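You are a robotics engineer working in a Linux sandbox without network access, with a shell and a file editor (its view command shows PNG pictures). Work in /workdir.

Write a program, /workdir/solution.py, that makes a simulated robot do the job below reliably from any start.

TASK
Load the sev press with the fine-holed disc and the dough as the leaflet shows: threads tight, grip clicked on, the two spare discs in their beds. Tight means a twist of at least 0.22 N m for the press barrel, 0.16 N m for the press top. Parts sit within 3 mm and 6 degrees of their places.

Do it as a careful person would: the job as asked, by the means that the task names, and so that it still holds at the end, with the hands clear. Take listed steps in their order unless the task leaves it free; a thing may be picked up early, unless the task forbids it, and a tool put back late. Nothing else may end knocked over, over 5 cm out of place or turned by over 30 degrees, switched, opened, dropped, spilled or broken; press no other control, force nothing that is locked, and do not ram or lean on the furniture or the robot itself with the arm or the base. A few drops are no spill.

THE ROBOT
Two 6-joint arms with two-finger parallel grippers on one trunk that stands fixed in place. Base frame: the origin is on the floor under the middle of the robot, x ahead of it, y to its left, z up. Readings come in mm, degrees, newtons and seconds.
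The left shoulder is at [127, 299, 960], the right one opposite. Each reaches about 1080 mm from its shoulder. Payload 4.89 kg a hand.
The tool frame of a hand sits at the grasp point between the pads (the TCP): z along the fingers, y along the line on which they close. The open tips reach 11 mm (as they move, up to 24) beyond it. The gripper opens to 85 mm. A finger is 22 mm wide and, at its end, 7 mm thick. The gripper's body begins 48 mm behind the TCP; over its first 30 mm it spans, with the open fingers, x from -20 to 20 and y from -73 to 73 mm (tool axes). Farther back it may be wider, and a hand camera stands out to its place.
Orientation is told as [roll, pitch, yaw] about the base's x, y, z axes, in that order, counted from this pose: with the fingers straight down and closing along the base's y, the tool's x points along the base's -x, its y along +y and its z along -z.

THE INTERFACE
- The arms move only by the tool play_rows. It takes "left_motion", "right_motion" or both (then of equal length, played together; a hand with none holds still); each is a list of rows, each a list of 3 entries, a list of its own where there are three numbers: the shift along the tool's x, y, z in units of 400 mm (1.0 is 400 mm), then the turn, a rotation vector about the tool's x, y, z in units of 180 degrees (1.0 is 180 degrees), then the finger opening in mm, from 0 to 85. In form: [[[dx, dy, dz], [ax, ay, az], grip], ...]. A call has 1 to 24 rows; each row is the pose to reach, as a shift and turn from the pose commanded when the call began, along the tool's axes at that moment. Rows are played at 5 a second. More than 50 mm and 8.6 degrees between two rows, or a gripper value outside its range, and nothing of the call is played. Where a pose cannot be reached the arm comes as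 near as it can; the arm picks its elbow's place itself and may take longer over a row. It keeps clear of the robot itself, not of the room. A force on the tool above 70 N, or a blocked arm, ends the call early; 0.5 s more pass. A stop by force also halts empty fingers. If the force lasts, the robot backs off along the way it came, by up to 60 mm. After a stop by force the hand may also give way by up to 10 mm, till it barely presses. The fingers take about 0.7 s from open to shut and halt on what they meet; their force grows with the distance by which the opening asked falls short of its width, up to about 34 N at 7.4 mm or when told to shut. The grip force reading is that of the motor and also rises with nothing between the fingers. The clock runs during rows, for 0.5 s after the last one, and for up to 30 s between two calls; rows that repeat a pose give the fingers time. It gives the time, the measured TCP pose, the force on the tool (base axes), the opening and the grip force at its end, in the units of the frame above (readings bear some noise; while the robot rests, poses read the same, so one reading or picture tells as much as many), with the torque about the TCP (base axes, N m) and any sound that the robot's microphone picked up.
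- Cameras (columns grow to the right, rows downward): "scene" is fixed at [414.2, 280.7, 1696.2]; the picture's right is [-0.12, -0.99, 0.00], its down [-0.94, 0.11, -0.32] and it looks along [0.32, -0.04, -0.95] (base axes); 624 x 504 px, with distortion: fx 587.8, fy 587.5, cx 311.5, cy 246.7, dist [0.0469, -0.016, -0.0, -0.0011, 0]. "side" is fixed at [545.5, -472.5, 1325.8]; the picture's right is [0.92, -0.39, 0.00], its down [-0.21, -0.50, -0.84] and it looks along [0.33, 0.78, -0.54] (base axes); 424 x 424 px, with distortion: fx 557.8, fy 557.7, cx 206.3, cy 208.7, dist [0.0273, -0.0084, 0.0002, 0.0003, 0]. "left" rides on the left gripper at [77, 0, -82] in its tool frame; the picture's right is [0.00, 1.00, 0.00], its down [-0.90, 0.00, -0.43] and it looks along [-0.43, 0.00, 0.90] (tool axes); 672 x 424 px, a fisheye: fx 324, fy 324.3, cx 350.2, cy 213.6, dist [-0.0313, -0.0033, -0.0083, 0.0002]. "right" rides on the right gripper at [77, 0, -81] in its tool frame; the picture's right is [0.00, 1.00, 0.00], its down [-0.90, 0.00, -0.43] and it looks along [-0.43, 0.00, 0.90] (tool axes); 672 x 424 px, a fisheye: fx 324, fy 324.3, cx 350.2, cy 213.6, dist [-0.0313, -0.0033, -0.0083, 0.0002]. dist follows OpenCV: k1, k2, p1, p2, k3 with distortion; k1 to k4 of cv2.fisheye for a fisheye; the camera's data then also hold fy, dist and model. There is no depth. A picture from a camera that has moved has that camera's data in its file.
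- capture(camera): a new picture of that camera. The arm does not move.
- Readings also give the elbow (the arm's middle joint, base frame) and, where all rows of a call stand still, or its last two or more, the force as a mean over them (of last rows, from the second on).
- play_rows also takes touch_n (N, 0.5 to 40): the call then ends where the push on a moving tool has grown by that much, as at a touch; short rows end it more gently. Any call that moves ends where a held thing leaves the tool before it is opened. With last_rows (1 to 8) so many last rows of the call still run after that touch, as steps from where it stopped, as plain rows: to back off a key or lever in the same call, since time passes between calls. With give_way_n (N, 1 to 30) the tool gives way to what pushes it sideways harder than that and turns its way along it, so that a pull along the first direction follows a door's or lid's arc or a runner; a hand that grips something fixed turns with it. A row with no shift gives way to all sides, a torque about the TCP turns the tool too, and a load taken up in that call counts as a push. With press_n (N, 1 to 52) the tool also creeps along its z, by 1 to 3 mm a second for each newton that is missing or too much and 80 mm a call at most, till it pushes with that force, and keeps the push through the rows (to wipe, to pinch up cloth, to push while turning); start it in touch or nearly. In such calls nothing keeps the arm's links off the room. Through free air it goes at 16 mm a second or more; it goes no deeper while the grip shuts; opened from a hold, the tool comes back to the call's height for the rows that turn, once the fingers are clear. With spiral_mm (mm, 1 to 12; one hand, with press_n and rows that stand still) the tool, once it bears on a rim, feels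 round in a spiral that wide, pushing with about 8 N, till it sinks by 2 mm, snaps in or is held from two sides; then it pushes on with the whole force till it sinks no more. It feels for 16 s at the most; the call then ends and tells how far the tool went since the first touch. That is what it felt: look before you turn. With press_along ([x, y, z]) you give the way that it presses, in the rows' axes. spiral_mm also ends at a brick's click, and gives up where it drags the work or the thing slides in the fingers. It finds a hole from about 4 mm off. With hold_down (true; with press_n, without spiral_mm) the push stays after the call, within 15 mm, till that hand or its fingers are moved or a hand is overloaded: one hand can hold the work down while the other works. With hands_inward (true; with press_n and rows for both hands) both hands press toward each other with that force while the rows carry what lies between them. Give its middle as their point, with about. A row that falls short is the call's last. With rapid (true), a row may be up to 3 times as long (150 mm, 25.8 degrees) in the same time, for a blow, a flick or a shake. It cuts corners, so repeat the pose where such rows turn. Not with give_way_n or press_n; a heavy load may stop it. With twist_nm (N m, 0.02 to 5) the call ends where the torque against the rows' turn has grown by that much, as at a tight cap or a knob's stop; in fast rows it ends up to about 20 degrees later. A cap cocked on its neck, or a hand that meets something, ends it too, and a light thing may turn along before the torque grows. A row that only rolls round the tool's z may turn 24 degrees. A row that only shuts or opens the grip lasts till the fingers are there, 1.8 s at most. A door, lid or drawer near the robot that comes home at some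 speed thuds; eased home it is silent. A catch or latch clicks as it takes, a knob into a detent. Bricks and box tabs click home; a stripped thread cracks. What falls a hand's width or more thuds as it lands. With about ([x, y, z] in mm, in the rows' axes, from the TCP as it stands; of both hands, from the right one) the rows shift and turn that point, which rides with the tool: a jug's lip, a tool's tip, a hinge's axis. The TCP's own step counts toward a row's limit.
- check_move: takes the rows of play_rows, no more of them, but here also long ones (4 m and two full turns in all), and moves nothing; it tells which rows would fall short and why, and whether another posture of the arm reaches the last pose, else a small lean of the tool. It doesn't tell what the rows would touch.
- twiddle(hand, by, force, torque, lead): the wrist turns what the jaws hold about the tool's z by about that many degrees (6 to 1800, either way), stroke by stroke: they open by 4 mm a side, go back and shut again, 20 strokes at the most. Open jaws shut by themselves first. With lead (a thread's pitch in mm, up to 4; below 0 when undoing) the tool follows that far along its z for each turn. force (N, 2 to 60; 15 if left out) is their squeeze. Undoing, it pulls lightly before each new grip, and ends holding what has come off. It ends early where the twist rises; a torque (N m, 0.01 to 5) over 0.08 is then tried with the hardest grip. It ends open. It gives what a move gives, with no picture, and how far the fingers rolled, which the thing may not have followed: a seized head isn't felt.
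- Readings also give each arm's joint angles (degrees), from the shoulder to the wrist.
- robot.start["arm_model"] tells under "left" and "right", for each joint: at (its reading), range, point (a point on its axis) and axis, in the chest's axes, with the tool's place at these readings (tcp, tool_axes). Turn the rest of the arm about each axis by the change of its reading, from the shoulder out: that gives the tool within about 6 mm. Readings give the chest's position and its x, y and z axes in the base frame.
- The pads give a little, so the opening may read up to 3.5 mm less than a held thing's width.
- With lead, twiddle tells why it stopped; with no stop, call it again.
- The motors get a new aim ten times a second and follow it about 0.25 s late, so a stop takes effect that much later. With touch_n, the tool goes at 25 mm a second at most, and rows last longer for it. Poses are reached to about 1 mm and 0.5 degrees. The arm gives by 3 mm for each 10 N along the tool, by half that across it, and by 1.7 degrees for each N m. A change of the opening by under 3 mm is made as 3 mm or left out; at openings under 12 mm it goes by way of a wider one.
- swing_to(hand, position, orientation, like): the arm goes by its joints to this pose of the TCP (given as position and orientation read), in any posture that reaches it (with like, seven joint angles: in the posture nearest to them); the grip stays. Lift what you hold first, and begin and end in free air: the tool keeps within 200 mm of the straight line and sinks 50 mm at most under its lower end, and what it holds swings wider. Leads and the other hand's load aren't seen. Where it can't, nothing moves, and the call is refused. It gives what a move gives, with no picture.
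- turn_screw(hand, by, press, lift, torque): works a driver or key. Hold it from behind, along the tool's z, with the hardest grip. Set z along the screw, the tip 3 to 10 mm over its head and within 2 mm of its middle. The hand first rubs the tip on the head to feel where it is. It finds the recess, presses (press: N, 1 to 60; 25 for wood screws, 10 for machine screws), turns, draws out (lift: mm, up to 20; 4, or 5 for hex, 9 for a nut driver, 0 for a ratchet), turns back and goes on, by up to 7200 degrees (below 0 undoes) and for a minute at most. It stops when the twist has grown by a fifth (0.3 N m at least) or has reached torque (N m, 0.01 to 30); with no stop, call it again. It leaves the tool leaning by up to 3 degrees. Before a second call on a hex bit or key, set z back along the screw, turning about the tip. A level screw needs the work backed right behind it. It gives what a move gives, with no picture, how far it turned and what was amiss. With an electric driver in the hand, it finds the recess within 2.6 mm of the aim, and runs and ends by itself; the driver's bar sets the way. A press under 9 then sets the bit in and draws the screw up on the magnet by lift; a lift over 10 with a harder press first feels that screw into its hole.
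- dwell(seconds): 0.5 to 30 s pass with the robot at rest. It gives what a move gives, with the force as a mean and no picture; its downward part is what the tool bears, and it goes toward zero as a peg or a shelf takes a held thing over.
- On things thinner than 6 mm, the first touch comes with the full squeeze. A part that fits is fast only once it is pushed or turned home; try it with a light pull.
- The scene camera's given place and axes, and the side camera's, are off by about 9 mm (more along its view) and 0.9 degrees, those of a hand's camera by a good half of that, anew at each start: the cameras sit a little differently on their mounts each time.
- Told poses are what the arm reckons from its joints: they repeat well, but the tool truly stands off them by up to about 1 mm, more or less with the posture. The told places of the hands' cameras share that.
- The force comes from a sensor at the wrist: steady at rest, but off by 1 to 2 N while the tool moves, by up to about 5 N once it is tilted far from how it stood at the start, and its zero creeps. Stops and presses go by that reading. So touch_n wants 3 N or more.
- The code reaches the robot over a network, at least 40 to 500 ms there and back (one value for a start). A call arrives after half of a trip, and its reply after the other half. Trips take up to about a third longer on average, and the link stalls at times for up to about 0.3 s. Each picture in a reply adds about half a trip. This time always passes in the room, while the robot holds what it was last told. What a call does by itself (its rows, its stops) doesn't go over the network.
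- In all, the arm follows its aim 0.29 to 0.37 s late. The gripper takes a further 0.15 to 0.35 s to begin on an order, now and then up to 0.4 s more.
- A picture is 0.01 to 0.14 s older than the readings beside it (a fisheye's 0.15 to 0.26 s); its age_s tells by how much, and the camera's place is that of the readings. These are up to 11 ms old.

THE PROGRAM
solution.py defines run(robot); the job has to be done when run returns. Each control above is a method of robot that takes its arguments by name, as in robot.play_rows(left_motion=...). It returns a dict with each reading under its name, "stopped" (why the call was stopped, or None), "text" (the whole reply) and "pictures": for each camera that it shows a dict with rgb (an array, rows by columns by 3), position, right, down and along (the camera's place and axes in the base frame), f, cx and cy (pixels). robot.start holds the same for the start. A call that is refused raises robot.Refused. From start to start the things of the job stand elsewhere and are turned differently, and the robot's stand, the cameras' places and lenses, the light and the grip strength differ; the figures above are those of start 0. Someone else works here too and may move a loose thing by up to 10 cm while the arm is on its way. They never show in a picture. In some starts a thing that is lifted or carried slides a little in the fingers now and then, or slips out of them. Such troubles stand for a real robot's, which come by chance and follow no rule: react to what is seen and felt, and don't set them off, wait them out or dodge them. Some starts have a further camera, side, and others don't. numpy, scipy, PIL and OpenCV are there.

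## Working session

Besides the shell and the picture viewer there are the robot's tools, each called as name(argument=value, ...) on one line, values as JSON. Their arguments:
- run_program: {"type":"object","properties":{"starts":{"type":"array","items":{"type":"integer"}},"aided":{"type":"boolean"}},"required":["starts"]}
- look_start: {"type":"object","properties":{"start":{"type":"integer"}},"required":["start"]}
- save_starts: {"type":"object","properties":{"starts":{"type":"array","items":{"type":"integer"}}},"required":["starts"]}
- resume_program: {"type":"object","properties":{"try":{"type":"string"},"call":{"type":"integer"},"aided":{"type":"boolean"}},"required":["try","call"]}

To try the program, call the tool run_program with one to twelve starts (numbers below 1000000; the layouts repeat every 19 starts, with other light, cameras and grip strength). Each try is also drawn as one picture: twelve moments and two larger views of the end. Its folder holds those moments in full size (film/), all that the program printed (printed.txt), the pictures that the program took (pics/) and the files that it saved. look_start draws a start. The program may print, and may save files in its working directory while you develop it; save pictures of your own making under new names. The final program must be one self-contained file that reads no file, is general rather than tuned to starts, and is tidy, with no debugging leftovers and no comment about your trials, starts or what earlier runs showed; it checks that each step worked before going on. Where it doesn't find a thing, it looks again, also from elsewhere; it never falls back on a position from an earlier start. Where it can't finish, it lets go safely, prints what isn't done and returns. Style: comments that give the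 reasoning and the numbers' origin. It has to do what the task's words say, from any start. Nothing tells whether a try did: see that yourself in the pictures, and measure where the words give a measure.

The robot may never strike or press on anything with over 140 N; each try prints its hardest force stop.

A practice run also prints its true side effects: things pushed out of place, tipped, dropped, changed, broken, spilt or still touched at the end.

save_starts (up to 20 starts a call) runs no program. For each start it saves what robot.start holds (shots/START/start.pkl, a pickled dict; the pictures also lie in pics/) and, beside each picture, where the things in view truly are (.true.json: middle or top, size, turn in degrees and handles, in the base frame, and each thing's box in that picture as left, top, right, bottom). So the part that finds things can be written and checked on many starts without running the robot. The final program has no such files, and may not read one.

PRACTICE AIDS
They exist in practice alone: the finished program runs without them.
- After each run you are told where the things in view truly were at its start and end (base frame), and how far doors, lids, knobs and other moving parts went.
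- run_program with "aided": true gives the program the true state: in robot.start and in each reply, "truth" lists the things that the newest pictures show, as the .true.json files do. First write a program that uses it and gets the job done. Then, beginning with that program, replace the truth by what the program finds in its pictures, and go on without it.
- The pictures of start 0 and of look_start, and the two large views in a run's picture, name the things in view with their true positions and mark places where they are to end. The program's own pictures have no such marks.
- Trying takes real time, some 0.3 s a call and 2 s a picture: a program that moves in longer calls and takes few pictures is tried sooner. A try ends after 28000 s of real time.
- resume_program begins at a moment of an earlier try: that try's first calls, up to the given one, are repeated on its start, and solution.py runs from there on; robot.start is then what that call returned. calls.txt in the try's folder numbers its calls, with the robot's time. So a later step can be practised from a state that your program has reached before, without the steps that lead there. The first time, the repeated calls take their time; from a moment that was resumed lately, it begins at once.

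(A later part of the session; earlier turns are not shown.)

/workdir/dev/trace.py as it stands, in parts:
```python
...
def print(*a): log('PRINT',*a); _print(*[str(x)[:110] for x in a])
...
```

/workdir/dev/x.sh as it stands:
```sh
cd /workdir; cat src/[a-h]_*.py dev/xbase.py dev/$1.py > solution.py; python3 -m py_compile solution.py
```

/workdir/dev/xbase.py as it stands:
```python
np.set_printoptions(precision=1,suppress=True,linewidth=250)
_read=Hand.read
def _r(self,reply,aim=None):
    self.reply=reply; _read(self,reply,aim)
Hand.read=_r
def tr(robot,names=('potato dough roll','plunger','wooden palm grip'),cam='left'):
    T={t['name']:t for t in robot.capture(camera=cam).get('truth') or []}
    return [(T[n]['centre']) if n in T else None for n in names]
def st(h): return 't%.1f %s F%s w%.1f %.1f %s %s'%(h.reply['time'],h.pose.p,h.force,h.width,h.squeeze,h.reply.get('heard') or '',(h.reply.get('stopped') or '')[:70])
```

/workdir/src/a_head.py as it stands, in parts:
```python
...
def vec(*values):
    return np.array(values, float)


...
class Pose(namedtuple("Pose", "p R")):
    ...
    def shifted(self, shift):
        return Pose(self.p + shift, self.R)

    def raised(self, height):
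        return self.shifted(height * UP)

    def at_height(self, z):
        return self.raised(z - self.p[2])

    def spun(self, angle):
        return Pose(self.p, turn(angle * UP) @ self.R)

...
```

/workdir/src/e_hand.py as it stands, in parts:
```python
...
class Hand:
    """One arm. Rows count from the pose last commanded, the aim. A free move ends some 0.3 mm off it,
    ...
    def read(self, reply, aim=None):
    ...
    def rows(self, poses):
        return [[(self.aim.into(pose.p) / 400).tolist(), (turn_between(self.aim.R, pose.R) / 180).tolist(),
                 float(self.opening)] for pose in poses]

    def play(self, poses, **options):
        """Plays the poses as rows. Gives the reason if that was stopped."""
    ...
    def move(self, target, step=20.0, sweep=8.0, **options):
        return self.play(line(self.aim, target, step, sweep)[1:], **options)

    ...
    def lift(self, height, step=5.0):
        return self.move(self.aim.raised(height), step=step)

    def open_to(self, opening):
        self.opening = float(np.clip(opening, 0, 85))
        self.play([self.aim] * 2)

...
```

resume_program(try="027_start27", call=211)

```text
start 27: the program ran to its end; ended at 670 s after 127 calls; force stops 0; side effects: sev dough broken; picture: runs/033_start27/film.png
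truly, at the start (base frame, mm): sev press stand middle [812.0, 225.0, 754.0], turned -100.0 degrees; six-sided ring middle [716.0, 443.0, 749.0], turned 10.0 degrees; fine-holed disc middle [689.0, 213.0, 761.0], turned -80.0 degrees; potato dough roll middle [756.0, 44.0, 770.0], turned 19.0 degrees; plunger middle [917.0, 410.0, 795.0], turned 60.0 degrees; star disc middle [702.0, 137.0, 761.0], turned -80.0 degrees; slotted disc middle [675.0, 290.0, 761.0], turned -80.0 degrees; press barrel middle [930.0, 260.0, 765.0], turned 70.0 degrees; press top middle [810.0, 409.0, 753.0], turned -175.0 degrees; wooden palm grip middle [658.0, -7.0, 759.0], turned -165.0 degrees; disc board middle [689.0, 213.0, 750.0], turned -80.0 degrees; steel saucer middle [857.0, 50.0, 745.0], turned 180.0 degrees; folded blue t-shirt middle [825.0, -178.0, 771.0], turned -89.0 degrees; folded blue t-shirt middle [823.0, -175.0, 750.0], turned -91.0 degrees
truly, at the end (base frame, mm): sev press stand middle [812.0, 225.0, 754.0], turned -100.0 degrees; six-sided ring middle [823.0, 285.0, 770.0], turned 16.0 degrees; potato dough roll middle [756.0, 44.0, 770.0], turned 17.0 degrees; plunger middle [917.0, 410.0, 795.0], turned 60.0 degrees; star disc middle [811.0, 219.0, 765.0], turned -100.0 degrees; slotted disc middle [800.0, 157.0, 765.0], turned -99.0 degrees; press barrel middle [823.0, 285.0, 820.0], turned -132.0 degrees; press top middle [810.0, 409.0, 753.0], turned -175.0 degrees; wooden palm grip middle [658.0, -7.0, 759.0], turned -165.0 degrees; steel saucer middle [857.0, 50.0, 745.0], turned 180.0 degrees; disc board middle [689.0, 213.0, 750.0], turned -80.0 degrees; folded blue t-shirt middle [823.0, -175.0, 750.0], turned -91.0 degrees; folded blue t-shirt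 middle [825.0, -178.0, 771.0], turned -89.0 degrees; sev press leaflet middle [1071.0, 240.0, 873.0], turned -90.0 degrees; orange t-shirt middle [1064.0, -161.0, 773.0], its own corners (two of the hem, then the upper outer ends) [[985.0, -168.0, 741.0], [1057.0, -156.0, 741.0], [1115.0, -260.0, 741.0], [1010.0, -85.0, 741.0]], the middle of its top edge [1149.0, -184.0, 745.0], 20% lying open
one 37.2/0.4(2.1s)STOP 1 >37.2/0.7>37.2/0.7>37.2/0.5 | 36.4/1.0>36.4/1.3 | 36.8/1.5>36.8/0.7 | 36.8/0.1(2.3s)STOP 1 >37.2/0.1>37.2/0.3>37.2/0.4 | 36.4/0.8>36.4/0.8 | 36.4/0.2>36.4/0.4 | 36.8/0.3>36.8/0.7 | 36.8/0.5>36.8/0.8 | 36.8/0.5>36.8/0.9 | 37.2/0.1>37.2/0.4
one 36.4/0.0(2.1s)STOP 1 >36.8/0.2>36.8/0.0>36.8/0.2 | 36.8/0.5>36.8/0.1 | 36.8/0.0>36.8/0.5 | 36.8/0.3>36.8/0.2 | 36.8/0.1>36.8/0.3 | 36.8/0.6>36.8/0.2 | 36.8/0.2>36.8/0.2 | 37.2/0.3>37.2/0.2 | 37.2/0.2>37.2/0.2 | 36.4/0.5>36.4/1.0
long 36.4/0.6>36.4/0.4 | 36.4/0.1>36.4/0.9 | 36.8/0.2>36.8/0.7 | 36.8/0.1>36.8/0.1 | 36.8/0.5>36.8/0.2 | 36.8/0.1>36.8/0.1 | 36.8/0.0>36.8/0.1 | 36.8/0.0>36.8/0.0 | 36.8/0.1>36.8/0.1 | 36.8/0.1>36.8/0.0
two 36.8/0.2>36.8/0.2 | 36.8/0.4>36.8/0.1 | 37.2/0.0>37.2/0.1 | 37.2/0.1>37.2/0.2 | 37.2/0.1>37.2/0.2 | 36.4/1.2>36.4/0.8 | 36.4/0.2>36.4/1.2 | 36.4/0.2>36.4/0.5 | 36.8/0.2>36.8/0.4 | 36.8/1.0>36.8/0.7
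```

```bash
cd /workdir; cat > tmp/v.py <<'E'
import re,glob
for r in ['027_start%d'%k for k in (27,22,19,37,31,30)]+['019_start20','019_start24']:
    t={int(l.split()[0]):float(l.split()[1]) for l in open(f'runs/{r}/calls.txt') if l[0].isdigit()}
    out=[]
    for l in open(f'runs/{r}/log.txt'):
        m=re.match(r'\[(\d+)\] (open_to<grip|open_to<take|open_to<screw).* w (\S+) (\S+)(.*)',l)
        if m: n=int(m.group(1)); out.append('%s/%s:%.1f%s'%(m.group(3),m.group(4),t[n]-t[n-1],'!' if 'STOP' in l else ''))
    print(r,' '.join(out)); print()
E
python3 tmp/v.py
```

```text
027_start27 48.0/29.9:2.4 48.0/33.3:2.6 56.8/30.6:1.9 48.0/30.0:2.4 50.0/30.1:1.9 49.6/30.4:1.7 50.0/28.4:1.7 63.6/0.0:2.2 50.0/29.9:1.7 63.6/0.1:2.1 49.6/29.5:1.7 63.2/0.0:1.9 49.2/30.0:1.7 64.0/0.1:2.2 48.8/33.3:2.6 64.0/0.0:1.7 48.4/0.1:2.1! 34.4/0.1:1.9! 37.6/0.0:2.0 32.8/0.5:1.5 36.8/0.0:2.0 32.0/1.3:2.4!

027_start22 49.0/33.4:2.5 47.9/33.3:2.4 56.5/30.3:1.5 47.9/33.1:2.5 50.0/31.3:1.5 50.0/30.8:1.8 49.7/30.3:1.8 63.4/0.0:1.5 49.7/30.4:1.5 63.4/0.1:2.0 50.0/30.9:1.6 63.7/0.0:1.5 50.0/30.7:1.8 63.7/0.0:1.5 50.0/30.2:1.6 63.7/0.0:1.5 38.5/0.8:1.5 36.7/10.0:1.8! 38.5/0.3:1.6 33.5/0.1:2.2! 38.2/0.0:1.8 32.4/1.4:1.6 36.4/0.0:1.6 32.0/1.9:1.4

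027_start19 48.4/23.4:2.6 48.4/23.2:2.5 56.4/21.0:2.2 48.8/24.0:2.7 50.0/22.0:1.9 49.6/21.3:1.9 50.0/22.1:1.9 63.6/0.1:2.3 50.0/21.9:2.1 63.6/0.0:2.3 50.0/20.9:1.9 63.6/0.0:2.5 49.6/21.2:1.9 63.6/0.1:1.9 49.6/20.9:2.2 64.0/0.1:1.9 41.2/0.0:2.5! 36.0/0.1:2.3 38.0/0.1:2.2 36.0/0.2:2.6! 36.8/0.1:2.2 32.8/2.1:1.9 11.6/21.1:2.1 58.0/20.9:2.1 58.0/21.6:2.1 71.6/0.1:2.3 58.0/20.6:2.1 71.2/0.1:2.5 58.0/21.8:1.9 71.2/0.0:2.0 57.6/21.0:2.0 72.0/0.0:2.4 58.0/21.9:2.1 71.6/0.0:1.9 41.2/23.3:2.6

027_start37 48.4/27.5:2.1 48.4/27.1:2.0 56.4/24.3:1.6 48.4/27.6:2.1 49.9/25.5:1.5 49.9/25.8:1.5 49.1/23.4:1.5 64.0/0.0:1.5 49.1/21.6:1.5 63.7/0.0:1.5 49.7/23.5:1.4 64.0/0.1:2.3 49.7/25.6:1.6 63.2/0.0:1.9 49.7/25.3:1.5 64.0/0.0:1.4 38.7/0.7:1.5 34.3/3.9:2.1 12.0/24.2:1.7 57.7/24.0:1.5 58.0/25.3:1.5 71.2/0.1:1.5 57.2/23.8:1.5 71.5/0.1:1.9 58.0/23.5:1.7 71.2/0.0:1.9 57.2/24.6:1.4 72.0/0.0:1.9 58.0/26.0:1.5 71.2/0.0:1.4 41.6/22.4:1.7

027_start31 48.3/41.6:2.5 48.3/41.7:2.4 56.7/37.7:1.7 48.3/42.2:2.6 50.0/38.9:1.7 50.0/39.0:1.8 49.7/38.3:1.7 49.7/35.0:1.9 64.0/0.1:2.1 49.7/38.3:1.9 63.2/0.1:2.1 50.0/39.4:1.9 63.2/0.0:2.3 50.0/38.7:1.9 63.7/0.0:2.1 50.0/38.7:1.7 63.7/0.0:1.7 38.3/0.9:1.8 32.1/6.1:1.7 11.6/36.4:1.9 58.1/38.7:2.0

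027_start30 48.4/30.6:2.4 48.4/31.1:2.2

019_start20 48.8/34.1:2.4 48.8/34.5:2.6 56.8/33.7:1.8 48.0/30.2:2.2 50.0/32.4:1.8 50.0/36.3:1.8 49.6/34.0:1.7 63.2/0.1:2.0 49.2/33.8:1.8 64.0/0.2:2.2 48.8/38.5:2.4 63.6/0.0:2.0 49.2/31.9:1.5 64.0/0.1:1.9 49.6/32.0:1.5 63.6/0.0:1.5 38.8/1.2:1.5 34.4/4.7:1.6 12.0/32.8:1.7 55.6/27.4:1.6 56.0/29.4:1.8 71.6/0.1:2.2 56.8/34.3:1.8 72.0/0.0:2.0 57.2/38.4:2.2 71.2/0.0:2.4 57.2/33.0:1.5 71.6/0.0:2.0 57.6/32.1:1.7 71.6/0.0:1.5 41.2/31.1:1.7

019_start24 48.8/30.0:2.2 48.8/30.3:2.4 56.4/26.8:1.7 48.0/27.5:2.2 49.2/25.5:1.5 49.6/28.1:1.8 64.0/0.0:2.0 49.2/26.6:1.7 63.6/0.0:2.0 49.2/25.1:1.7 63.6/0.0:2.0 49.2/25.4:1.6 63.6/0.1:2.0 49.2/26.0:1.5 64.0/0.1:1.5 39.2/1.0:1.5 34.4/2.5:1.6 37.6/0.8:1.8 33.6/4.6:2.2 12.0/23.7:1.7 57.6/25.6:1.7 58.0/27.7:1.5 72.0/0.0:2.0 57.6/27.6:1.5 72.0/0.1:1.9 58.0/24.6:1.7 71.2/0.1:1.9 57.6/26.9:1.7 72.0/0.0:1.9 58.0/28.6:1.7 71.2/0.1:1.7 41.6/24.3:1.7
```

```bash
cd /workdir; cat > dev/x4.py <<'E'
def run(robot):
    h=Hand(robot,'left'); home=h.pose
    def go(w,mode):
        h.opening=w; t=h.reply['time']
        h.play([home]*{'one':1,'two':2,'long':12}[mode])
        s='%.1f/%.1f'%(h.width,h.squeeze)
        if h.stopped or abs(h.width-w)>1.5:
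            s+='(%.1fs)'%(h.reply['time']-t)+('STOP'+h.stopped[14:17] if h.stopped else '')
            for _ in range(3): h.read(robot.dwell(seconds=0.5)); s+='>%.1f/%.1f'%(h.width,h.squeeze)
        return s if w<40 else ''
    for a,b in ((42.2,38.6),(42.2,36.5),(57,36.5)):
        print(a,b,' | '.join(go(a,'one')+go(b,'two') for _ in range(10)))
    h.open_to(57)
E
sh dev/x.sh x4
```

```text
(no output)
```

resume_program(try="027_start37", call=208)

```text
start 37: the program ran to its end; ended at 486 s after 67 calls; force stops 0; side effects: none; picture: runs/034_start37/film.png
truly, at the start (base frame, mm): sev press stand middle [891.0, 242.0, 754.0], turned -95.0 degrees; six-sided ring middle [1006.0, 395.0, 749.0], turned 57.0 degrees; fine-holed disc middle [774.0, 147.0, 761.0], turned -83.0 degrees; potato dough roll middle [886.0, 78.0, 770.0], turned 82.0 degrees; plunger middle [997.0, 236.0, 795.0], turned -174.0 degrees; star disc middle [783.0, 70.0, 761.0], turned -83.0 degrees; slotted disc middle [764.0, 225.0, 761.0], turned -83.0 degrees; press barrel middle [828.0, 482.0, 765.0], turned -50.0 degrees; press top middle [783.0, 366.0, 753.0], turned -104.0 degrees; wooden palm grip middle [859.0, -8.0, 759.0], turned -72.0 degrees; disc board middle [774.0, 147.0, 750.0], turned -83.0 degrees
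truly, at the end (base frame, mm): sev press stand middle [891.0, 242.0, 754.0], turned -95.0 degrees; six-sided ring middle [896.0, 302.0, 770.0], turned 81.0 degrees; fine-holed disc middle [897.0, 301.0, 766.0], turned -76.0 degrees; potato dough roll middle [885.0, 77.0, 770.0], turned 76.0 degrees; plunger middle [997.0, 236.0, 795.0], turned -174.0 degrees; star disc middle [890.0, 234.0, 765.0], turned -92.0 degrees; slotted disc middle [885.0, 173.0, 765.0], turned -98.0 degrees; press barrel middle [896.0, 302.0, 820.0], turned 176.0 degrees; press top middle [783.0, 366.0, 753.0], turned -104.0 degrees; wooden palm grip middle [859.0, -8.0, 759.0], turned -72.0 degrees; steel saucer middle [957.0, 50.0, 745.0], turned 180.0 degrees; disc board middle [774.0, 147.0, 750.0], turned -83.0 degrees; folded blue t-shirt middle [923.0, -175.0, 750.0], turned -91.0 degrees; folded blue t-shirt middle [925.0, -178.0, 771.0], turned -89.0 degrees; sev press leaflet middle [1168.0, 218.0, 873.0], turned -89.0 degrees; orange t-shirt middle [1164.0, -161.0, 773.0], its own corners (two of the hem, then the upper outer ends) [[1085.0, -168.0, 741.0], [1157.0, -157.0, 741.0], [1215.0, -260.0, 741.0], [1110.0, -85.0, 741.0]], the middle of its top edge [1249.0, -184.0, 745.0], 20% lying open
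42.2 38.6 38.7/1.0 | 38.7/0.9 | 38.0/1.5 | 38.0/1.6 | 37.7/2.0 | 38.7/1.2 | 38.7/0.0(1.8s)STOP 2 >39.3/0.8>39.3/0.6>39.3/0.6 | 39.3/0.2 | 38.5/0.3 | 38.7/0.2
42.2 36.5 35.9/2.2 | 36.4/0.2(1.9s)STOP 2 >36.4/0.5>36.4/0.1>36.4/0.2 | 36.9/0.6 | 36.9/0.2 | 37.2/0.4 | 36.4/0.4 | 36.4/0.8 | 36.9/0.3 | 36.9/0.8 | 37.2/0.9
57 36.5 36.4/0.3 | 36.4/0.2 | 36.9/0.4 | 36.9/0.7 | 37.2/0.7 | 36.4/0.8 | 36.9/1.3 | 37.2/0.4 | 37.2/1.1 | 36.4/1.0
```

```bash
cd /workdir
cat > dev/x4.py <<'E'
def run(robot):
    h=Hand(robot,'left'); home=h.pose
    def go(w,mode):
        h.opening=w; t=h.reply['time']
        h.play([home]*{'one':1,'two':2,'long':12}[mode])
        s='%.1f/%.1f'%(h.width,h.squeeze)
        if h.stopped or abs(h.width-w)>1.7:
            s+='(%.1fs)'%(h.reply['time']-t)+('STOP'+h.stopped[14:17] if h.stopped else '')
            for _ in range(3): h.read(robot.dwell(seconds=0.5)); s+='>%.1f/%.1f'%(h.width,h.squeeze)
        return s if w<40 else ''
    for a,b in ((42,34.5),(42,34.5),(42,34),(57,34.5),(57,33.5)):
        print(a,b,' | '.join(go(a,'one')+go(b,'two') for _ in range(8)))
    h.open_to(57)
E
sh dev/x.sh x4
```

```text
(no output)
```

resume_program(try="027_start27", call=211)

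```text
start 27: the program ran to its end; ended at 614 s after 99 calls; force stops 0; side effects: none; picture: runs/035_start27/film.png
truly, at the start (base frame, mm): sev press stand middle [812.0, 225.0, 754.0], turned -100.0 degrees; six-sided ring middle [716.0, 443.0, 749.0], turned 10.0 degrees; fine-holed disc middle [689.0, 213.0, 761.0], turned -80.0 degrees; potato dough roll middle [756.0, 44.0, 770.0], turned 19.0 degrees; plunger middle [917.0, 410.0, 795.0], turned 60.0 degrees; star disc middle [702.0, 137.0, 761.0], turned -80.0 degrees; slotted disc middle [675.0, 290.0, 761.0], turned -80.0 degrees; press barrel middle [930.0, 260.0, 765.0], turned 70.0 degrees; press top middle [810.0, 409.0, 753.0], turned -175.0 degrees; wooden palm grip middle [658.0, -7.0, 759.0], turned -165.0 degrees; disc board middle [689.0, 213.0, 750.0], turned -80.0 degrees; steel saucer middle [857.0, 50.0, 745.0], turned 180.0 degrees; folded blue t-shirt middle [825.0, -178.0, 771.0], turned -89.0 degrees; folded blue t-shirt middle [823.0, -175.0, 750.0], turned -91.0 degrees
truly, at the end (base frame, mm): sev press stand middle [812.0, 225.0, 754.0], turned -100.0 degrees; six-sided ring middle [823.0, 285.0, 770.0], turned 16.0 degrees; potato dough roll middle [756.0, 44.0, 770.0], turned 22.0 degrees; plunger middle [917.0, 410.0, 795.0], turned 60.0 degrees; star disc middle [811.0, 219.0, 765.0], turned -100.0 degrees; slotted disc middle [800.0, 157.0, 765.0], turned -99.0 degrees; press barrel middle [823.0, 285.0, 820.0], turned -132.0 degrees; press top middle [810.0, 409.0, 753.0], turned -175.0 degrees; wooden palm grip middle [658.0, -7.0, 759.0], turned -165.0 degrees; steel saucer middle [857.0, 50.0, 745.0], turned 180.0 degrees; disc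 board middle [689.0, 213.0, 750.0], turned -80.0 degrees; folded blue t-shirt middle [823.0, -175.0, 750.0], turned -91.0 degrees; folded blue t-shirt middle [825.0, -178.0, 771.0], turned -89.0 degrees; sev press leaflet middle [1071.0, 240.0, 873.0], turned -90.0 degrees; orange t-shirt middle [1064.0, -161.0, 773.0], its own corners (two of the hem, then the upper outer ends) [[985.0, -168.0, 741.0], [1057.0, -156.0, 741.0], [1115.0, -260.0, 741.0], [1010.0, -85.0, 741.0]], the middle of its top edge [1149.0, -184.0, 745.0], 20% lying open
42 34.5 34.8/9.9 | 35.6/3.5 | 35.6/2.8 | 35.6/3.3 | 35.6/3.5 | 35.6/2.6 | 35.6/2.8 | 35.6/3.3
42 34.5 35.6/3.2 | 35.6/2.9 | 35.6/3.0 | 35.6/3.5 | 35.6/3.1 | 35.6/3.1 | 35.6/3.8 | 35.6/2.8
42 34 39.2/14.9(3.0s)STOP 2 >35.2/4.1>35.2/4.0>35.2/3.7 | 35.2/3.9 | 35.2/3.9 | 35.2/3.7 | 35.6/3.9 | 35.6/3.4 | 35.6/3.6 | 35.6/3.0
57 34.5 35.6/3.2 | 35.6/3.2 | 35.6/4.1 | 35.6/3.7 | 35.6/3.4 | 35.6/3.3 | 35.6/3.4 | 35.6/3.5
57 33.5 34.8/4.5 | 35.2/5.1(1.4s)>35.2/4.6>35.2/3.8>35.2/4.2 | 35.2/3.5(2.0s)>35.2/3.4>35.2/3.4>35.2/4.0 | 35.2/3.5(1.8s)>35.2/3.8>35.2/4.2>35.2/3.8 | 34.8/4.8 | 34.8/3.8 | 35.2/4.2(2.0s)>35.2/4.1>35.2/4.2>35.2/4.1 | 35.2/3.8(2.0s)>35.2/4.5>35.2/3.7>35.2/3.1
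```

```bash
cd /workdir
cat > dev/x4.py <<'E'
def run(robot):
    h=Hand(robot,'left'); home=h.pose; rng=np.random.default_rng(1); out=[]
    for i in range(24):
        h.open_to(34); s='%.1f/%.1f'%(h.width,h.squeeze)+('STOP' if h.stopped else '')
        h.lift(10); s+='>%.1f/%.1f'%(h.width,h.squeeze)+('STOP' if h.stopped else '')
        h.lift(-9.5); h.open_to(85); h.opening=57
        h.move(home.spun(rng.uniform(-90,90)).shifted(rng.uniform(-1,1,3)),sweep=8); h.open_to(57)
        out.append(s)
    print(' | '.join(out))
E
sh dev/x.sh x4
```

```text
(no output)
```

resume_program(try="027_start37", call=208)

```text
start 37: the program ran to its end; ended at 621 s after 144 calls; force stops 0; side effects: sev dough broken; picture: runs/036_start37/film.png
truly, at the start (base frame, mm): sev press stand middle [891.0, 242.0, 754.0], turned -95.0 degrees; six-sided ring middle [1006.0, 395.0, 749.0], turned 57.0 degrees; fine-holed disc middle [774.0, 147.0, 761.0], turned -83.0 degrees; potato dough roll middle [886.0, 78.0, 770.0], turned 82.0 degrees; plunger middle [997.0, 236.0, 795.0], turned -174.0 degrees; star disc middle [783.0, 70.0, 761.0], turned -83.0 degrees; slotted disc middle [764.0, 225.0, 761.0], turned -83.0 degrees; press barrel middle [828.0, 482.0, 765.0], turned -50.0 degrees; press top middle [783.0, 366.0, 753.0], turned -104.0 degrees; wooden palm grip middle [859.0, -8.0, 759.0], turned -72.0 degrees; disc board middle [774.0, 147.0, 750.0], turned -83.0 degrees
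truly, at the end (base frame, mm): sev press stand middle [891.0, 242.0, 754.0], turned -95.0 degrees; six-sided ring middle [896.0, 302.0, 770.0], turned 81.0 degrees; fine-holed disc middle [897.0, 301.0, 766.0], turned -76.0 degrees; potato dough roll middle [885.0, 78.0, 770.0], turned 93.0 degrees; plunger middle [997.0, 236.0, 795.0], turned -174.0 degrees; star disc middle [890.0, 234.0, 765.0], turned -92.0 degrees; slotted disc middle [885.0, 173.0, 765.0], turned -98.0 degrees; press barrel middle [896.0, 302.0, 820.0], turned 176.0 degrees; press top middle [783.0, 366.0, 753.0], turned -104.0 degrees; wooden palm grip middle [859.0, -8.0, 759.0], turned -72.0 degrees; steel saucer middle [957.0, 50.0, 745.0], turned 180.0 degrees; disc board middle [774.0, 147.0, 750.0], turned -83.0 degrees; folded blue t-shirt middle [923.0, -175.0, 750.0], turned -91.0 degrees; folded blue t-shirt middle [925.0, -178.0, 771.0], turned -89.0 degrees; sev press leaflet middle [1168.0, 218.0, 873.0], turned -89.0 degrees; orange t-shirt middle [1164.0, -161.0, 773.0], its own corners (two of the hem, then the upper outer ends) [[1085.0, -168.0, 741.0], [1157.0, -157.0, 741.0], [1215.0, -260.0, 741.0], [1110.0, -85.0, 741.0]], the middle of its top edge [1249.0, -184.0, 745.0], 20% lying open
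34.3/1.1STOP>34.3/0.4 | 34.3/0.0STOP>34.3/0.1 | 34.3/0.0STOP>34.8/0.9 | 33.5/2.0>33.5/1.4 | 34.1/0.3STOP>34.1/1.2 | 34.3/1.6>34.3/1.1 | 34.8/0.2STOP>34.1/0.0 | 34.3/1.2>34.3/1.2 | 34.8/0.1STOP>34.8/0.5 | 34.3/0.1>34.3/0.0 | 34.8/1.3STOP>34.3/1.0 | 34.3/0.6>34.3/0.1 | 34.3/0.7>34.3/0.3 | 34.3/0.2STOP>34.3/0.8 | 34.3/0.9>34.3/0.6 | 34.3/1.0>34.1/1.0 | 34.3/0.1STOP>34.1/0.4 | 34.1/0.3>34.1/0.1 | 34.1/0.2>34.1/0.0 | 34.3/0.6>34.3/1.0STOP | 34.3/0.5>34.1/0.0 | 34.3/0.2>34.3/0.0 | 34.3/0.1>34.3/0.0 | 34.1/0.4>34.1/0.8
```

```bash
cd /workdir
cat > dev/x4.py <<'E'
def run(robot):
    h=Hand(robot,'left'); home=h.pose; rng=np.random.default_rng(1); out=[]
    for i in range(16):
        t=h.reply['time']; h.opening=34.5; h.play([h.aim.raised(2.5)]); s='(%.1f)%.1f/%.1f'%(h.reply['time']-t,h.width,h.squeeze)+('STOP' if h.stopped else '')
        for _ in range(3): h.read(robot.dwell(seconds=0.5)); s+='>%.1f/%.1f'%(h.width,h.squeeze)
        h.lift(10); s+='^%.1f/%.1f'%(h.width,h.squeeze)+('STOP' if h.stopped else '')
        h.lift(-9.5); h.open_to(85); h.opening=57
        h.move(home.spun(rng.uniform(-90,90)).shifted(rng.uniform(-1,1,3)),sweep=8); h.open_to(57)
        print(s)
E
sh dev/x.sh x4
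```

```text
(no output)
```

resume_program(try="027_start37", call=208)

```text
start 37: the program ran to its end; ended at 597 s after 144 calls; force stops 0; side effects: sev dough broken; picture: runs/037_start37/film.png
truly, at the start (base frame, mm): sev press stand middle [891.0, 242.0, 754.0], turned -95.0 degrees; six-sided ring middle [1006.0, 395.0, 749.0], turned 57.0 degrees; fine-holed disc middle [774.0, 147.0, 761.0], turned -83.0 degrees; potato dough roll middle [886.0, 78.0, 770.0], turned 82.0 degrees; plunger middle [997.0, 236.0, 795.0], turned -174.0 degrees; star disc middle [783.0, 70.0, 761.0], turned -83.0 degrees; slotted disc middle [764.0, 225.0, 761.0], turned -83.0 degrees; press barrel middle [828.0, 482.0, 765.0], turned -50.0 degrees; press top middle [783.0, 366.0, 753.0], turned -104.0 degrees; wooden palm grip middle [859.0, -8.0, 759.0], turned -72.0 degrees; disc board middle [774.0, 147.0, 750.0], turned -83.0 degrees
truly, at the end (base frame, mm): sev press stand middle [891.0, 242.0, 754.0], turned -95.0 degrees; six-sided ring middle [896.0, 302.0, 770.0], turned 81.0 degrees; fine-holed disc middle [897.0, 301.0, 766.0], turned -76.0 degrees; potato dough roll middle [886.0, 77.0, 770.0], turned 98.0 degrees; plunger middle [997.0, 236.0, 795.0], turned -174.0 degrees; star disc middle [890.0, 234.0, 765.0], turned -92.0 degrees; slotted disc middle [885.0, 173.0, 765.0], turned -98.0 degrees; press barrel middle [896.0, 302.0, 820.0], turned 176.0 degrees; press top middle [783.0, 366.0, 753.0], turned -104.0 degrees; wooden palm grip middle [859.0, -8.0, 759.0], turned -72.0 degrees; steel saucer middle [957.0, 50.0, 745.0], turned 180.0 degrees; disc board middle [774.0, 147.0, 750.0], turned -83.0 degrees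; folded blue t-shirt middle [923.0, -175.0, 750.0], turned -91.0 degrees; folded blue t-shirt middle [925.0, -178.0, 771.0], turned -89.0 degrees; sev press leaflet middle [1168.0, 218.0, 873.0], turned -89.0 degrees; orange t-shirt middle [1164.0, -161.0, 773.0], its own corners (two of the hem, then the upper outer ends) [[1085.0, -168.0, 741.0], [1157.0, -157.0, 741.0], [1215.0, -260.0, 741.0], [1110.0, -85.0, 741.0]], the middle of its top edge [1249.0, -184.0, 745.0], 20% lying open
(1.5)35.6/3.2>35.6/3.0>35.6/2.8>35.6/3.0^35.6/3.0
(1.5)35.6/3.2>35.6/3.1>35.6/2.7>35.6/2.2^35.6/2.3
(1.5)35.6/2.3>35.6/3.0>35.6/3.2>35.6/3.2^35.1/2.3
(1.5)35.1/2.3>35.1/2.2>35.1/2.2>35.1/1.8^35.1/2.0
(1.6)35.1/2.1>35.1/2.5>35.1/1.9>35.1/2.4^35.1/2.1
(1.5)35.1/2.8>35.1/2.5>35.1/2.2>35.1/1.8^35.1/1.8
(1.5)35.1/1.6>35.1/1.6>35.1/2.2>35.1/2.1^35.1/2.1
(1.4)30.4/0.2>35.9/0.1>35.9/0.1>35.9/0.0^35.9/0.1STOP
(1.5)34.8/2.3>34.8/1.3>34.8/1.2>34.8/0.9^34.3/0.8STOP
(1.5)29.6/12.4>34.8/0.8>34.8/0.9>34.8/0.4^34.8/0.7STOP
(1.5)34.1/1.6>34.1/2.2>34.1/1.3>34.1/1.7^34.1/1.2
(1.4)34.8/1.2>34.8/0.3>34.8/0.6>34.8/0.5^34.8/1.0STOP
(1.5)34.3/0.8>34.8/0.6>34.3/0.0>34.8/0.9^34.3/0.1
(1.5)35.1/1.9>35.1/1.8>35.1/1.9>35.1/1.6^34.8/1.3
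(1.4)34.8/1.6>34.8/1.9>34.8/1.8>34.8/0.9^34.8/0.6
(1.5)35.1/0.4>35.1/1.2>35.1/0.4>35.1/0.2^34.8/0.0
```

```bash
cd /workdir
cat > dev/x4.py <<'E'
def run(robot):
    h=Hand(robot,'left'); home=h.pose; rng=np.random.default_rng(1); out=[]
    for i in range(18):
        t=h.reply['time']; h.open_to(44); rows=[]
        for k,w in enumerate(np.linspace(44,35.5,24)):
            h.opening=w; rows+=h.rows([h.aim.raised(k*.07)])
        h.read(robot.play_rows(left_motion=rows)); s='(%.1f)%.1f/%.1f'%(h.reply['time']-t,h.width,h.squeeze)+('STOP'+h.stopped[14:17] if h.stopped else '')
        for _ in range(2): h.read(robot.dwell(seconds=0.5)); s+='>%.1f/%.1f'%(h.width,h.squeeze)
        h.lift(10); s+='^%.1f/%.1f'%(h.width,h.squeeze)+('STOP' if h.stopped else '')
        h.move(h.aim.at_height(home.p[2]+2),step=4); h.open_to(85); h.opening=57
        h.move(home.spun(rng.uniform(-90,90)).shifted(rng.uniform(-1,1,3)),sweep=8)
        print(s)
E
sh dev/x.sh x4
```

```text
(no output)
```

resume_program(try="027_start37", call=208)

```text
start 37: the program ran to its end; ended at 690 s after 144 calls; force stops 0; side effects: sev dough broken; picture: runs/038_start37/film.png
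truly, at the start (base frame, mm): sev press stand middle [891.0, 242.0, 754.0], turned -95.0 degrees; six-sided ring middle [1006.0, 395.0, 749.0], turned 57.0 degrees; fine-holed disc middle [774.0, 147.0, 761.0], turned -83.0 degrees; potato dough roll middle [886.0, 78.0, 770.0], turned 82.0 degrees; plunger middle [997.0, 236.0, 795.0], turned -174.0 degrees; star disc middle [783.0, 70.0, 761.0], turned -83.0 degrees; slotted disc middle [764.0, 225.0, 761.0], turned -83.0 degrees; press barrel middle [828.0, 482.0, 765.0], turned -50.0 degrees; press top middle [783.0, 366.0, 753.0], turned -104.0 degrees; wooden palm grip middle [859.0, -8.0, 759.0], turned -72.0 degrees; disc board middle [774.0, 147.0, 750.0], turned -83.0 degrees
truly, at the end (base frame, mm): sev press stand middle [891.0, 242.0, 754.0], turned -95.0 degrees; six-sided ring middle [896.0, 302.0, 770.0], turned 81.0 degrees; fine-holed disc middle [897.0, 301.0, 766.0], turned -76.0 degrees; potato dough roll middle [885.0, 78.0, 770.0], turned 81.0 degrees; plunger middle [997.0, 236.0, 795.0], turned -174.0 degrees; star disc middle [890.0, 234.0, 765.0], turned -92.0 degrees; slotted disc middle [885.0, 173.0, 765.0], turned -98.0 degrees; press barrel middle [896.0, 302.0, 820.0], turned 176.0 degrees; press top middle [783.0, 366.0, 753.0], turned -104.0 degrees; wooden palm grip middle [859.0, -8.0, 759.0], turned -72.0 degrees; steel saucer middle [957.0, 50.0, 745.0], turned 180.0 degrees; disc board middle [774.0, 147.0, 750.0], turned -83.0 degrees; folded blue t-shirt middle [923.0, -175.0, 750.0], turned -91.0 degrees; folded blue t-shirt middle [925.0, -178.0, 771.0], turned -89.0 degrees; sev press leaflet middle [1168.0, 218.0, 873.0], turned -89.0 degrees; orange t-shirt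 middle [1164.0, -161.0, 773.0], its own corners (two of the hem, then the upper outer ends) [[1085.0, -168.0, 741.0], [1157.0, -157.0, 741.0], [1215.0, -260.0, 741.0], [1110.0, -85.0, 741.0]], the middle of its top edge [1249.0, -184.0, 745.0], 20% lying open
(8.1)35.9/1.0>35.9/0.5>35.9/0.7^35.9/1.1
(7.0)35.6/1.2>35.6/0.7>35.6/0.8^35.6/0.7STOP
(7.0)35.6/1.4>35.6/0.6>35.6/1.1^35.6/0.6
(7.1)35.1/1.7>35.1/1.3>35.1/2.2^35.1/1.4
(7.0)35.6/0.5>35.6/0.7>35.6/1.3^35.6/0.8
(7.6)36.4/1.5STOP 24>36.4/0.8>36.4/0.7^36.4/0.5
(7.9)38.0/1.2STOP 24>35.6/1.4>35.6/1.2^35.6/0.4
(7.4)35.9/1.4>35.9/1.6>35.9/0.9^35.9/0.8
(6.9)35.1/1.7>35.1/1.7>35.1/1.6^35.1/1.2
(7.1)35.1/1.9>35.1/1.3>35.1/1.2^35.1/1.0
(7.0)35.6/2.5>35.6/2.8>35.6/2.3^35.6/2.4
(7.3)36.4/1.4>36.4/1.1>36.4/0.6^36.4/1.1
(8.0)35.9/1.0>35.9/0.9>35.9/0.5^35.9/1.1
(6.9)35.6/1.0>35.6/0.7>35.6/0.5^35.6/1.2
(7.0)35.1/1.3>35.1/1.5>35.1/1.3^35.1/1.8
(7.0)35.1/1.2>35.1/1.3>35.1/1.4^35.1/1.3
(7.8)35.6/1.4>35.6/1.4>35.6/1.1^35.6/1.0
(6.9)35.9/1.5>35.9/1.4>35.9/0.9^35.6/0.7
```

```bash
cd /workdir
cat > dev/x4.py <<'E'
import pickle
def run(robot):
    h=Hand(robot,'left'); home=h.pose.raised(60); h.move(home); rng=np.random.default_rng(1)
    r=robot.check_move(left_motion=h.rows([h.aim])); print(list(r))
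    r=robot.capture(camera='left'); print(list(r),r['text'][:200],[k for k in r['pictures']['left']])
    for a,b in ((57,35),(42,35),(38.2,35)):
        out=[]
        for i in range(14):
            h.opening=a; h.move(home); h.open_to(a); t=h.reply['time']
            h.opening=b; h.play([home.raised(15*k) for k in range(1,2+i%4)]); s='%d(%.1f)%.1f/%.0f'%(1+i%4,h.reply['time']-t,h.width,h.squeeze)
            for _ in range(2): h.read(robot.dwell(seconds=0.5)); s+='>%.1f'%(h.width)
            out.append(s)
        print(a,b,' '.join(out))
E
sh dev/x.sh x4
```

```text
(no output)
```

resume_program(try="027_start37", call=208)

```text
start 37: the program ran to its end; ended at 650 s after 213 calls; force stops 0; side effects: none; picture: runs/039_start37/film.png
truly, at the start (base frame, mm): sev press stand middle [891.0, 242.0, 754.0], turned -95.0 degrees; six-sided ring middle [1006.0, 395.0, 749.0], turned 57.0 degrees; fine-holed disc middle [774.0, 147.0, 761.0], turned -83.0 degrees; potato dough roll middle [886.0, 78.0, 770.0], turned 82.0 degrees; plunger middle [997.0, 236.0, 795.0], turned -174.0 degrees; star disc middle [783.0, 70.0, 761.0], turned -83.0 degrees; slotted disc middle [764.0, 225.0, 761.0], turned -83.0 degrees; press barrel middle [828.0, 482.0, 765.0], turned -50.0 degrees; press top middle [783.0, 366.0, 753.0], turned -104.0 degrees; wooden palm grip middle [859.0, -8.0, 759.0], turned -72.0 degrees; disc board middle [774.0, 147.0, 750.0], turned -83.0 degrees
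truly, at the end (base frame, mm): sev press stand middle [891.0, 242.0, 754.0], turned -95.0 degrees; six-sided ring middle [896.0, 302.0, 770.0], turned 81.0 degrees; fine-holed disc middle [897.0, 301.0, 766.0], turned -76.0 degrees; potato dough roll middle [886.0, 78.0, 770.0], turned 82.0 degrees; plunger middle [997.0, 236.0, 795.0], turned -174.0 degrees; star disc middle [890.0, 234.0, 765.0], turned -92.0 degrees; slotted disc middle [885.0, 173.0, 765.0], turned -98.0 degrees; press barrel middle [896.0, 302.0, 820.0], turned 176.0 degrees; press top middle [783.0, 366.0, 753.0], turned -104.0 degrees; wooden palm grip middle [859.0, -8.0, 759.0], turned -72.0 degrees; steel saucer middle [957.0, 50.0, 745.0], turned 180.0 degrees; disc board middle [774.0, 147.0, 750.0], turned -83.0 degrees; folded blue t-shirt middle [925.0, -178.0, 771.0], turned -89.0 degrees; folded blue t-shirt middle [923.0, -175.0, 750.0], turned -91.0 degrees; sev press leaflet middle [1168.0, 218.0, 873.0], turned -89.0 degrees; orange t-shirt middle [1164.0, -161.0, 773.0], its own corners (two of the hem, then the upper outer ends) [[1085.0, -168.0, 741.0], [1157.0, -157.0, 741.0], [1215.0, -260.0, 741.0], [1110.0, -85.0, 741.0]], the middle of its top edge [1249.0, -184.0, 745.0], 20% lying open
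['stopped', 'text', 'every row is in reach', 'pictures']
['stopped', 'text', 'taken', 'pictures'] taken ['position', 'right', 'down', 'along', 'f', 'cx', 'cy', 'fy', 'dist', 'model', 'age_s', 'rgb']
57 35 1(1.5)35.1/0>35.1>35.1 2(1.7)35.1/0>35.1>35.1 3(1.3)35.1/0>35.1>35.1 4(1.4)35.1/0>35.1>35.1 1(1.5)35.1/0>35.1>35.1 2(1.7)35.1/0>35.1>35.1 3(1.2)35.1/0>35.1>35.1 4(1.5)35.1/0>35.1>35.1 1(1.5)35.1/0>35.1>35.1 2(1.7)35.1/0>35.1>35.1 3(1.2)35.1/0>35.1>35.1 4(1.5)35.1/0>35.1>35.1 1(1.5)35.1/0>35.1>35.1 2(1.1)35.1/0>35.1>35.1
42 35 1(1.5)35.1/0>35.1>35.1 2(1.0)35.1/0>35.1>35.1 3(1.3)35.1/0>35.1>35.1 4(1.5)35.1/0>35.1>35.1 1(1.4)35.1/0>35.1>35.1 2(1.1)35.1/0>35.1>35.1 3(1.2)35.1/0>35.1>35.1 4(1.5)35.1/0>35.1>35.1 1(1.5)35.1/0>35.1>35.1 2(1.7)35.1/0>35.1>35.1 3(1.3)35.1/0>35.1>35.1 4(1.4)35.1/0>35.1>35.1 1(1.5)35.1/0>35.1>35.1 2(1.7)35.1/0>35.1>35.1
38.2 35 1(1.5)35.1/0>35.1>35.1 2(1.1)35.1/0>35.1>35.1 3(1.3)35.1/0>35.1>35.1 4(1.4)35.1/0>35.1>35.1 1(1.5)35.1/0>35.1>35.1 2(1.7)35.1/0>35.1>35.1 3(1.2)35.1/0>35.1>35.1 4(1.6)35.1/0>35.1>35.1 1(1.5)35.1/0>35.1>35.1 2(1.7)35.1/0>35.1>35.1 3(1.2)35.1/0>35.1>35.1 4(1.5)35.1/0>35.1>35.1 1(1.5)35.1/0>35.1>35.1 2(1.7)35.1/0>35.1>35.1
```

```bash
cd /workdir; ls runs/028_start27/pics runs/028_start27/film; ls runs/031_start27/pics | head -20; python3 - <<'E'
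import cv2,glob,numpy as np
fs=sorted(glob.glob('/workdir/runs/028_start27/pics/*left.png')); print(fs)
ims=[cv2.resize(cv2.imread(f)[200:424,200:500],None,fx=1.8,fy=1.8,interpolation=cv2.INTER_CUBIC) for f in fs]
cv2.imwrite('/workdir/tmp/a.png',np.hstack(ims[-3:]))
E
```

```text
runs/028_start27/film:
00_0s.png
01_23s.png
02_41s.png
03_79s.png
04_103s.png
05_129s.png
06_156s.png
07_199s.png
08_253s.png
09_323s.png
10_384s.png
11_462s.png

runs/028_start27/pics:
254_left.json
254_left.png
257_left.json
257_left.png
['/workdir/runs/028_start27/pics/254_left.png', '/workdir/runs/028_start27/pics/257_left.png']ls: cannot access 'runs/031_start27/pics': No such file or directory
```

View /workdir/tmp/a.png

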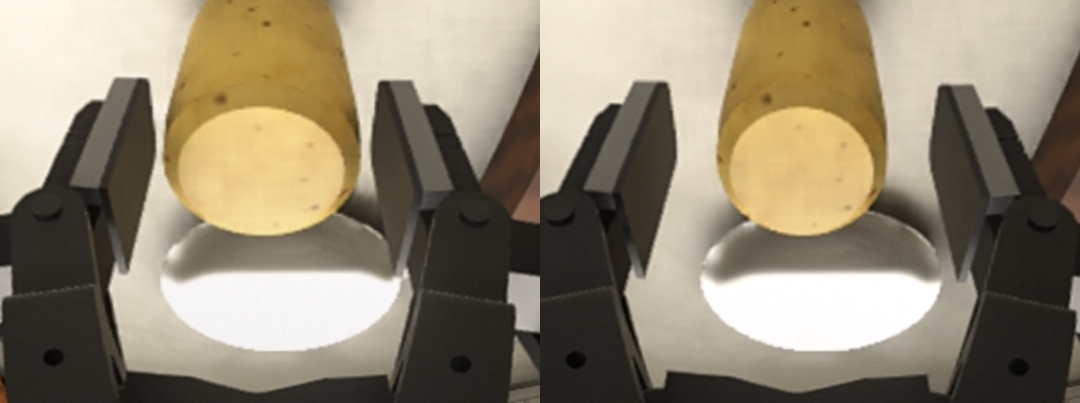

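```bash
cd /workdir; cat > dev/x4.py <<'E'
def run(robot):
    h=Hand(robot,'left'); home=h.pose; rng=np.random.default_rng(1); out=[]
    for i in range(20):
        h.open_to(43); t=h.reply['time']; h.opening=35.5
        h.play([h.aim.spun(2*k).raised(min(k*.5,2)) for k in range(1,11)]); s='(%.1f)%.1f/%.1f'%(h.reply['time']-t,h.width,h.squeeze)+('STOP'+h.stopped[14:17] if h.stopped else '')
        for _ in range(1): h.read(robot.dwell(seconds=0.5)); s+='>%.1f/%.1f'%(h.width,h.squeeze)
        h.lift(10); s+='^%.1f/%.1f'%(h.width,h.squeeze)+('STOP' if h.stopped else '')
        h.move(h.aim.at_height(home.p[2]+2),step=4); h.open_to(85); h.opening=57
        h.move(home.spun(rng.uniform(-90,90)).shifted(rng.uniform(-1,1,3)),sweep=8)
        print(s)
E
sh dev/x.sh x4
```

```text
(no output)
```

resume_program(try="027_start37", call=208)

```text
start 37: the program ran to its end; ended at 636 s after 140 calls; force stops 0; side effects: sev dough broken; picture: runs/040_start37/film.png
truly, at the start (base frame, mm): sev press stand middle [891.0, 242.0, 754.0], turned -95.0 degrees; six-sided ring middle [1006.0, 395.0, 749.0], turned 57.0 degrees; fine-holed disc middle [774.0, 147.0, 761.0], turned -83.0 degrees; potato dough roll middle [886.0, 78.0, 770.0], turned 82.0 degrees; plunger middle [997.0, 236.0, 795.0], turned -174.0 degrees; star disc middle [783.0, 70.0, 761.0], turned -83.0 degrees; slotted disc middle [764.0, 225.0, 761.0], turned -83.0 degrees; press barrel middle [828.0, 482.0, 765.0], turned -50.0 degrees; press top middle [783.0, 366.0, 753.0], turned -104.0 degrees; wooden palm grip middle [859.0, -8.0, 759.0], turned -72.0 degrees; disc board middle [774.0, 147.0, 750.0], turned -83.0 degrees
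truly, at the end (base frame, mm): sev press stand middle [891.0, 242.0, 754.0], turned -95.0 degrees; six-sided ring middle [896.0, 302.0, 770.0], turned 81.0 degrees; fine-holed disc middle [897.0, 301.0, 766.0], turned -76.0 degrees; potato dough roll middle [885.0, 78.0, 770.0], turned 77.0 degrees; plunger middle [997.0, 236.0, 795.0], turned -174.0 degrees; star disc middle [890.0, 234.0, 765.0], turned -92.0 degrees; slotted disc middle [885.0, 173.0, 765.0], turned -98.0 degrees; press barrel middle [896.0, 302.0, 820.0], turned 176.0 degrees; press top middle [783.0, 366.0, 753.0], turned -104.0 degrees; wooden palm grip middle [859.0, -8.0, 759.0], turned -72.0 degrees; steel saucer middle [957.0, 50.0, 745.0], turned 180.0 degrees; disc board middle [774.0, 147.0, 750.0], turned -83.0 degrees; folded blue t-shirt middle [923.0, -175.0, 750.0], turned -91.0 degrees; folded blue t-shirt middle [925.0, -178.0, 771.0], turned -89.0 degrees; sev press leaflet middle [1168.0, 218.0, 873.0], turned -89.0 degrees; orange t-shirt middle [1164.0, -161.0, 773.0], its own corners (two of the hem, then the upper outer ends) [[1085.0, -168.0, 741.0], [1157.0, -157.0, 741.0], [1215.0, -260.0, 741.0], [1110.0, -85.0, 741.0]], the middle of its top edge [1249.0, -184.0, 745.0], 20% lying open
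(2.7)35.9/1.6>36.4/2.5^36.4/1.8
(2.7)35.9/2.4>35.9/2.1^35.9/2.1
(2.6)34.8/3.4>34.8/3.7^34.8/3.4
(2.7)36.4/2.5>36.4/2.4^36.4/2.1
(2.7)35.9/1.8>35.9/2.2^35.9/1.9
(2.7)36.4/2.0>36.4/2.5^36.4/2.0
(2.7)35.9/1.4>35.9/1.5^35.9/1.6
(2.0)35.9/0.0STOP 8 >35.9/1.0^35.9/0.2
(2.7)35.9/1.1>35.9/1.3^35.9/0.6
(2.7)35.9/1.3>35.9/2.3^35.9/2.1
(2.7)35.6/0.8>35.6/1.3^35.6/1.0
(2.6)35.9/1.6>35.9/1.9^35.9/1.5
(2.6)36.4/2.1>36.4/1.7^36.4/2.2
(2.7)36.4/2.8>36.4/2.3^36.4/1.8
(2.7)34.3/3.4>34.3/3.7^34.3/3.7
(2.7)35.6/0.3>35.6/0.8^35.1/0.0
(2.8)36.4/2.1>36.4/1.8^36.4/2.0
(2.1)35.6/0.5STOP 9 >35.6/0.2^35.1/0.0
(2.7)35.9/1.2>35.9/1.0^35.9/1.4
(2.7)35.9/1.6>35.9/1.5^35.9/1.0
```

```bash
cd /workdir
cat > dev/x4.py <<'E'
def run(robot):
    h=Hand(robot,'left'); home=h.pose; rng=np.random.default_rng(1); out=[]
    for i in range(24):
        up=9*(i%2); w=37.5 if i<12 else 37
        h.opening=57; h.move(home.spun(rng.uniform(-90,90)).shifted(rng.uniform(-1,1,3)).raised(up),sweep=8); z=h.aim
        h.open_to(43); t=h.reply['time']; h.opening=w
        h.play([h.aim]*2); s='%d %.1f (%.1f)%.1f/%.1f'%(up,w,h.reply['time']-t,h.width,h.squeeze)+('STOP'+h.stopped[14:17] if h.stopped else '')
        for _ in range(2): h.read(robot.dwell(seconds=1)); s+='>%.1f/%.1f'%(h.width,h.squeeze)
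        h.play([z.raised(3),z.raised(6)]+[z.raised(8).shifted(vec(x,0,0)) for x in (0,0,-8,0,0,-8,0,0,0,0,0,0,0,0,0,0,0)]); s+='^%.1f/%.1f'%(h.width,h.squeeze)+('STOP' if h.stopped else '')
        print(s,tr(robot,('potato dough roll',))[0])
        h.move(z.raised(1.5),step=4); h.open_to(85)
E
sh dev/x.sh x4
```

```text
(no output)
```

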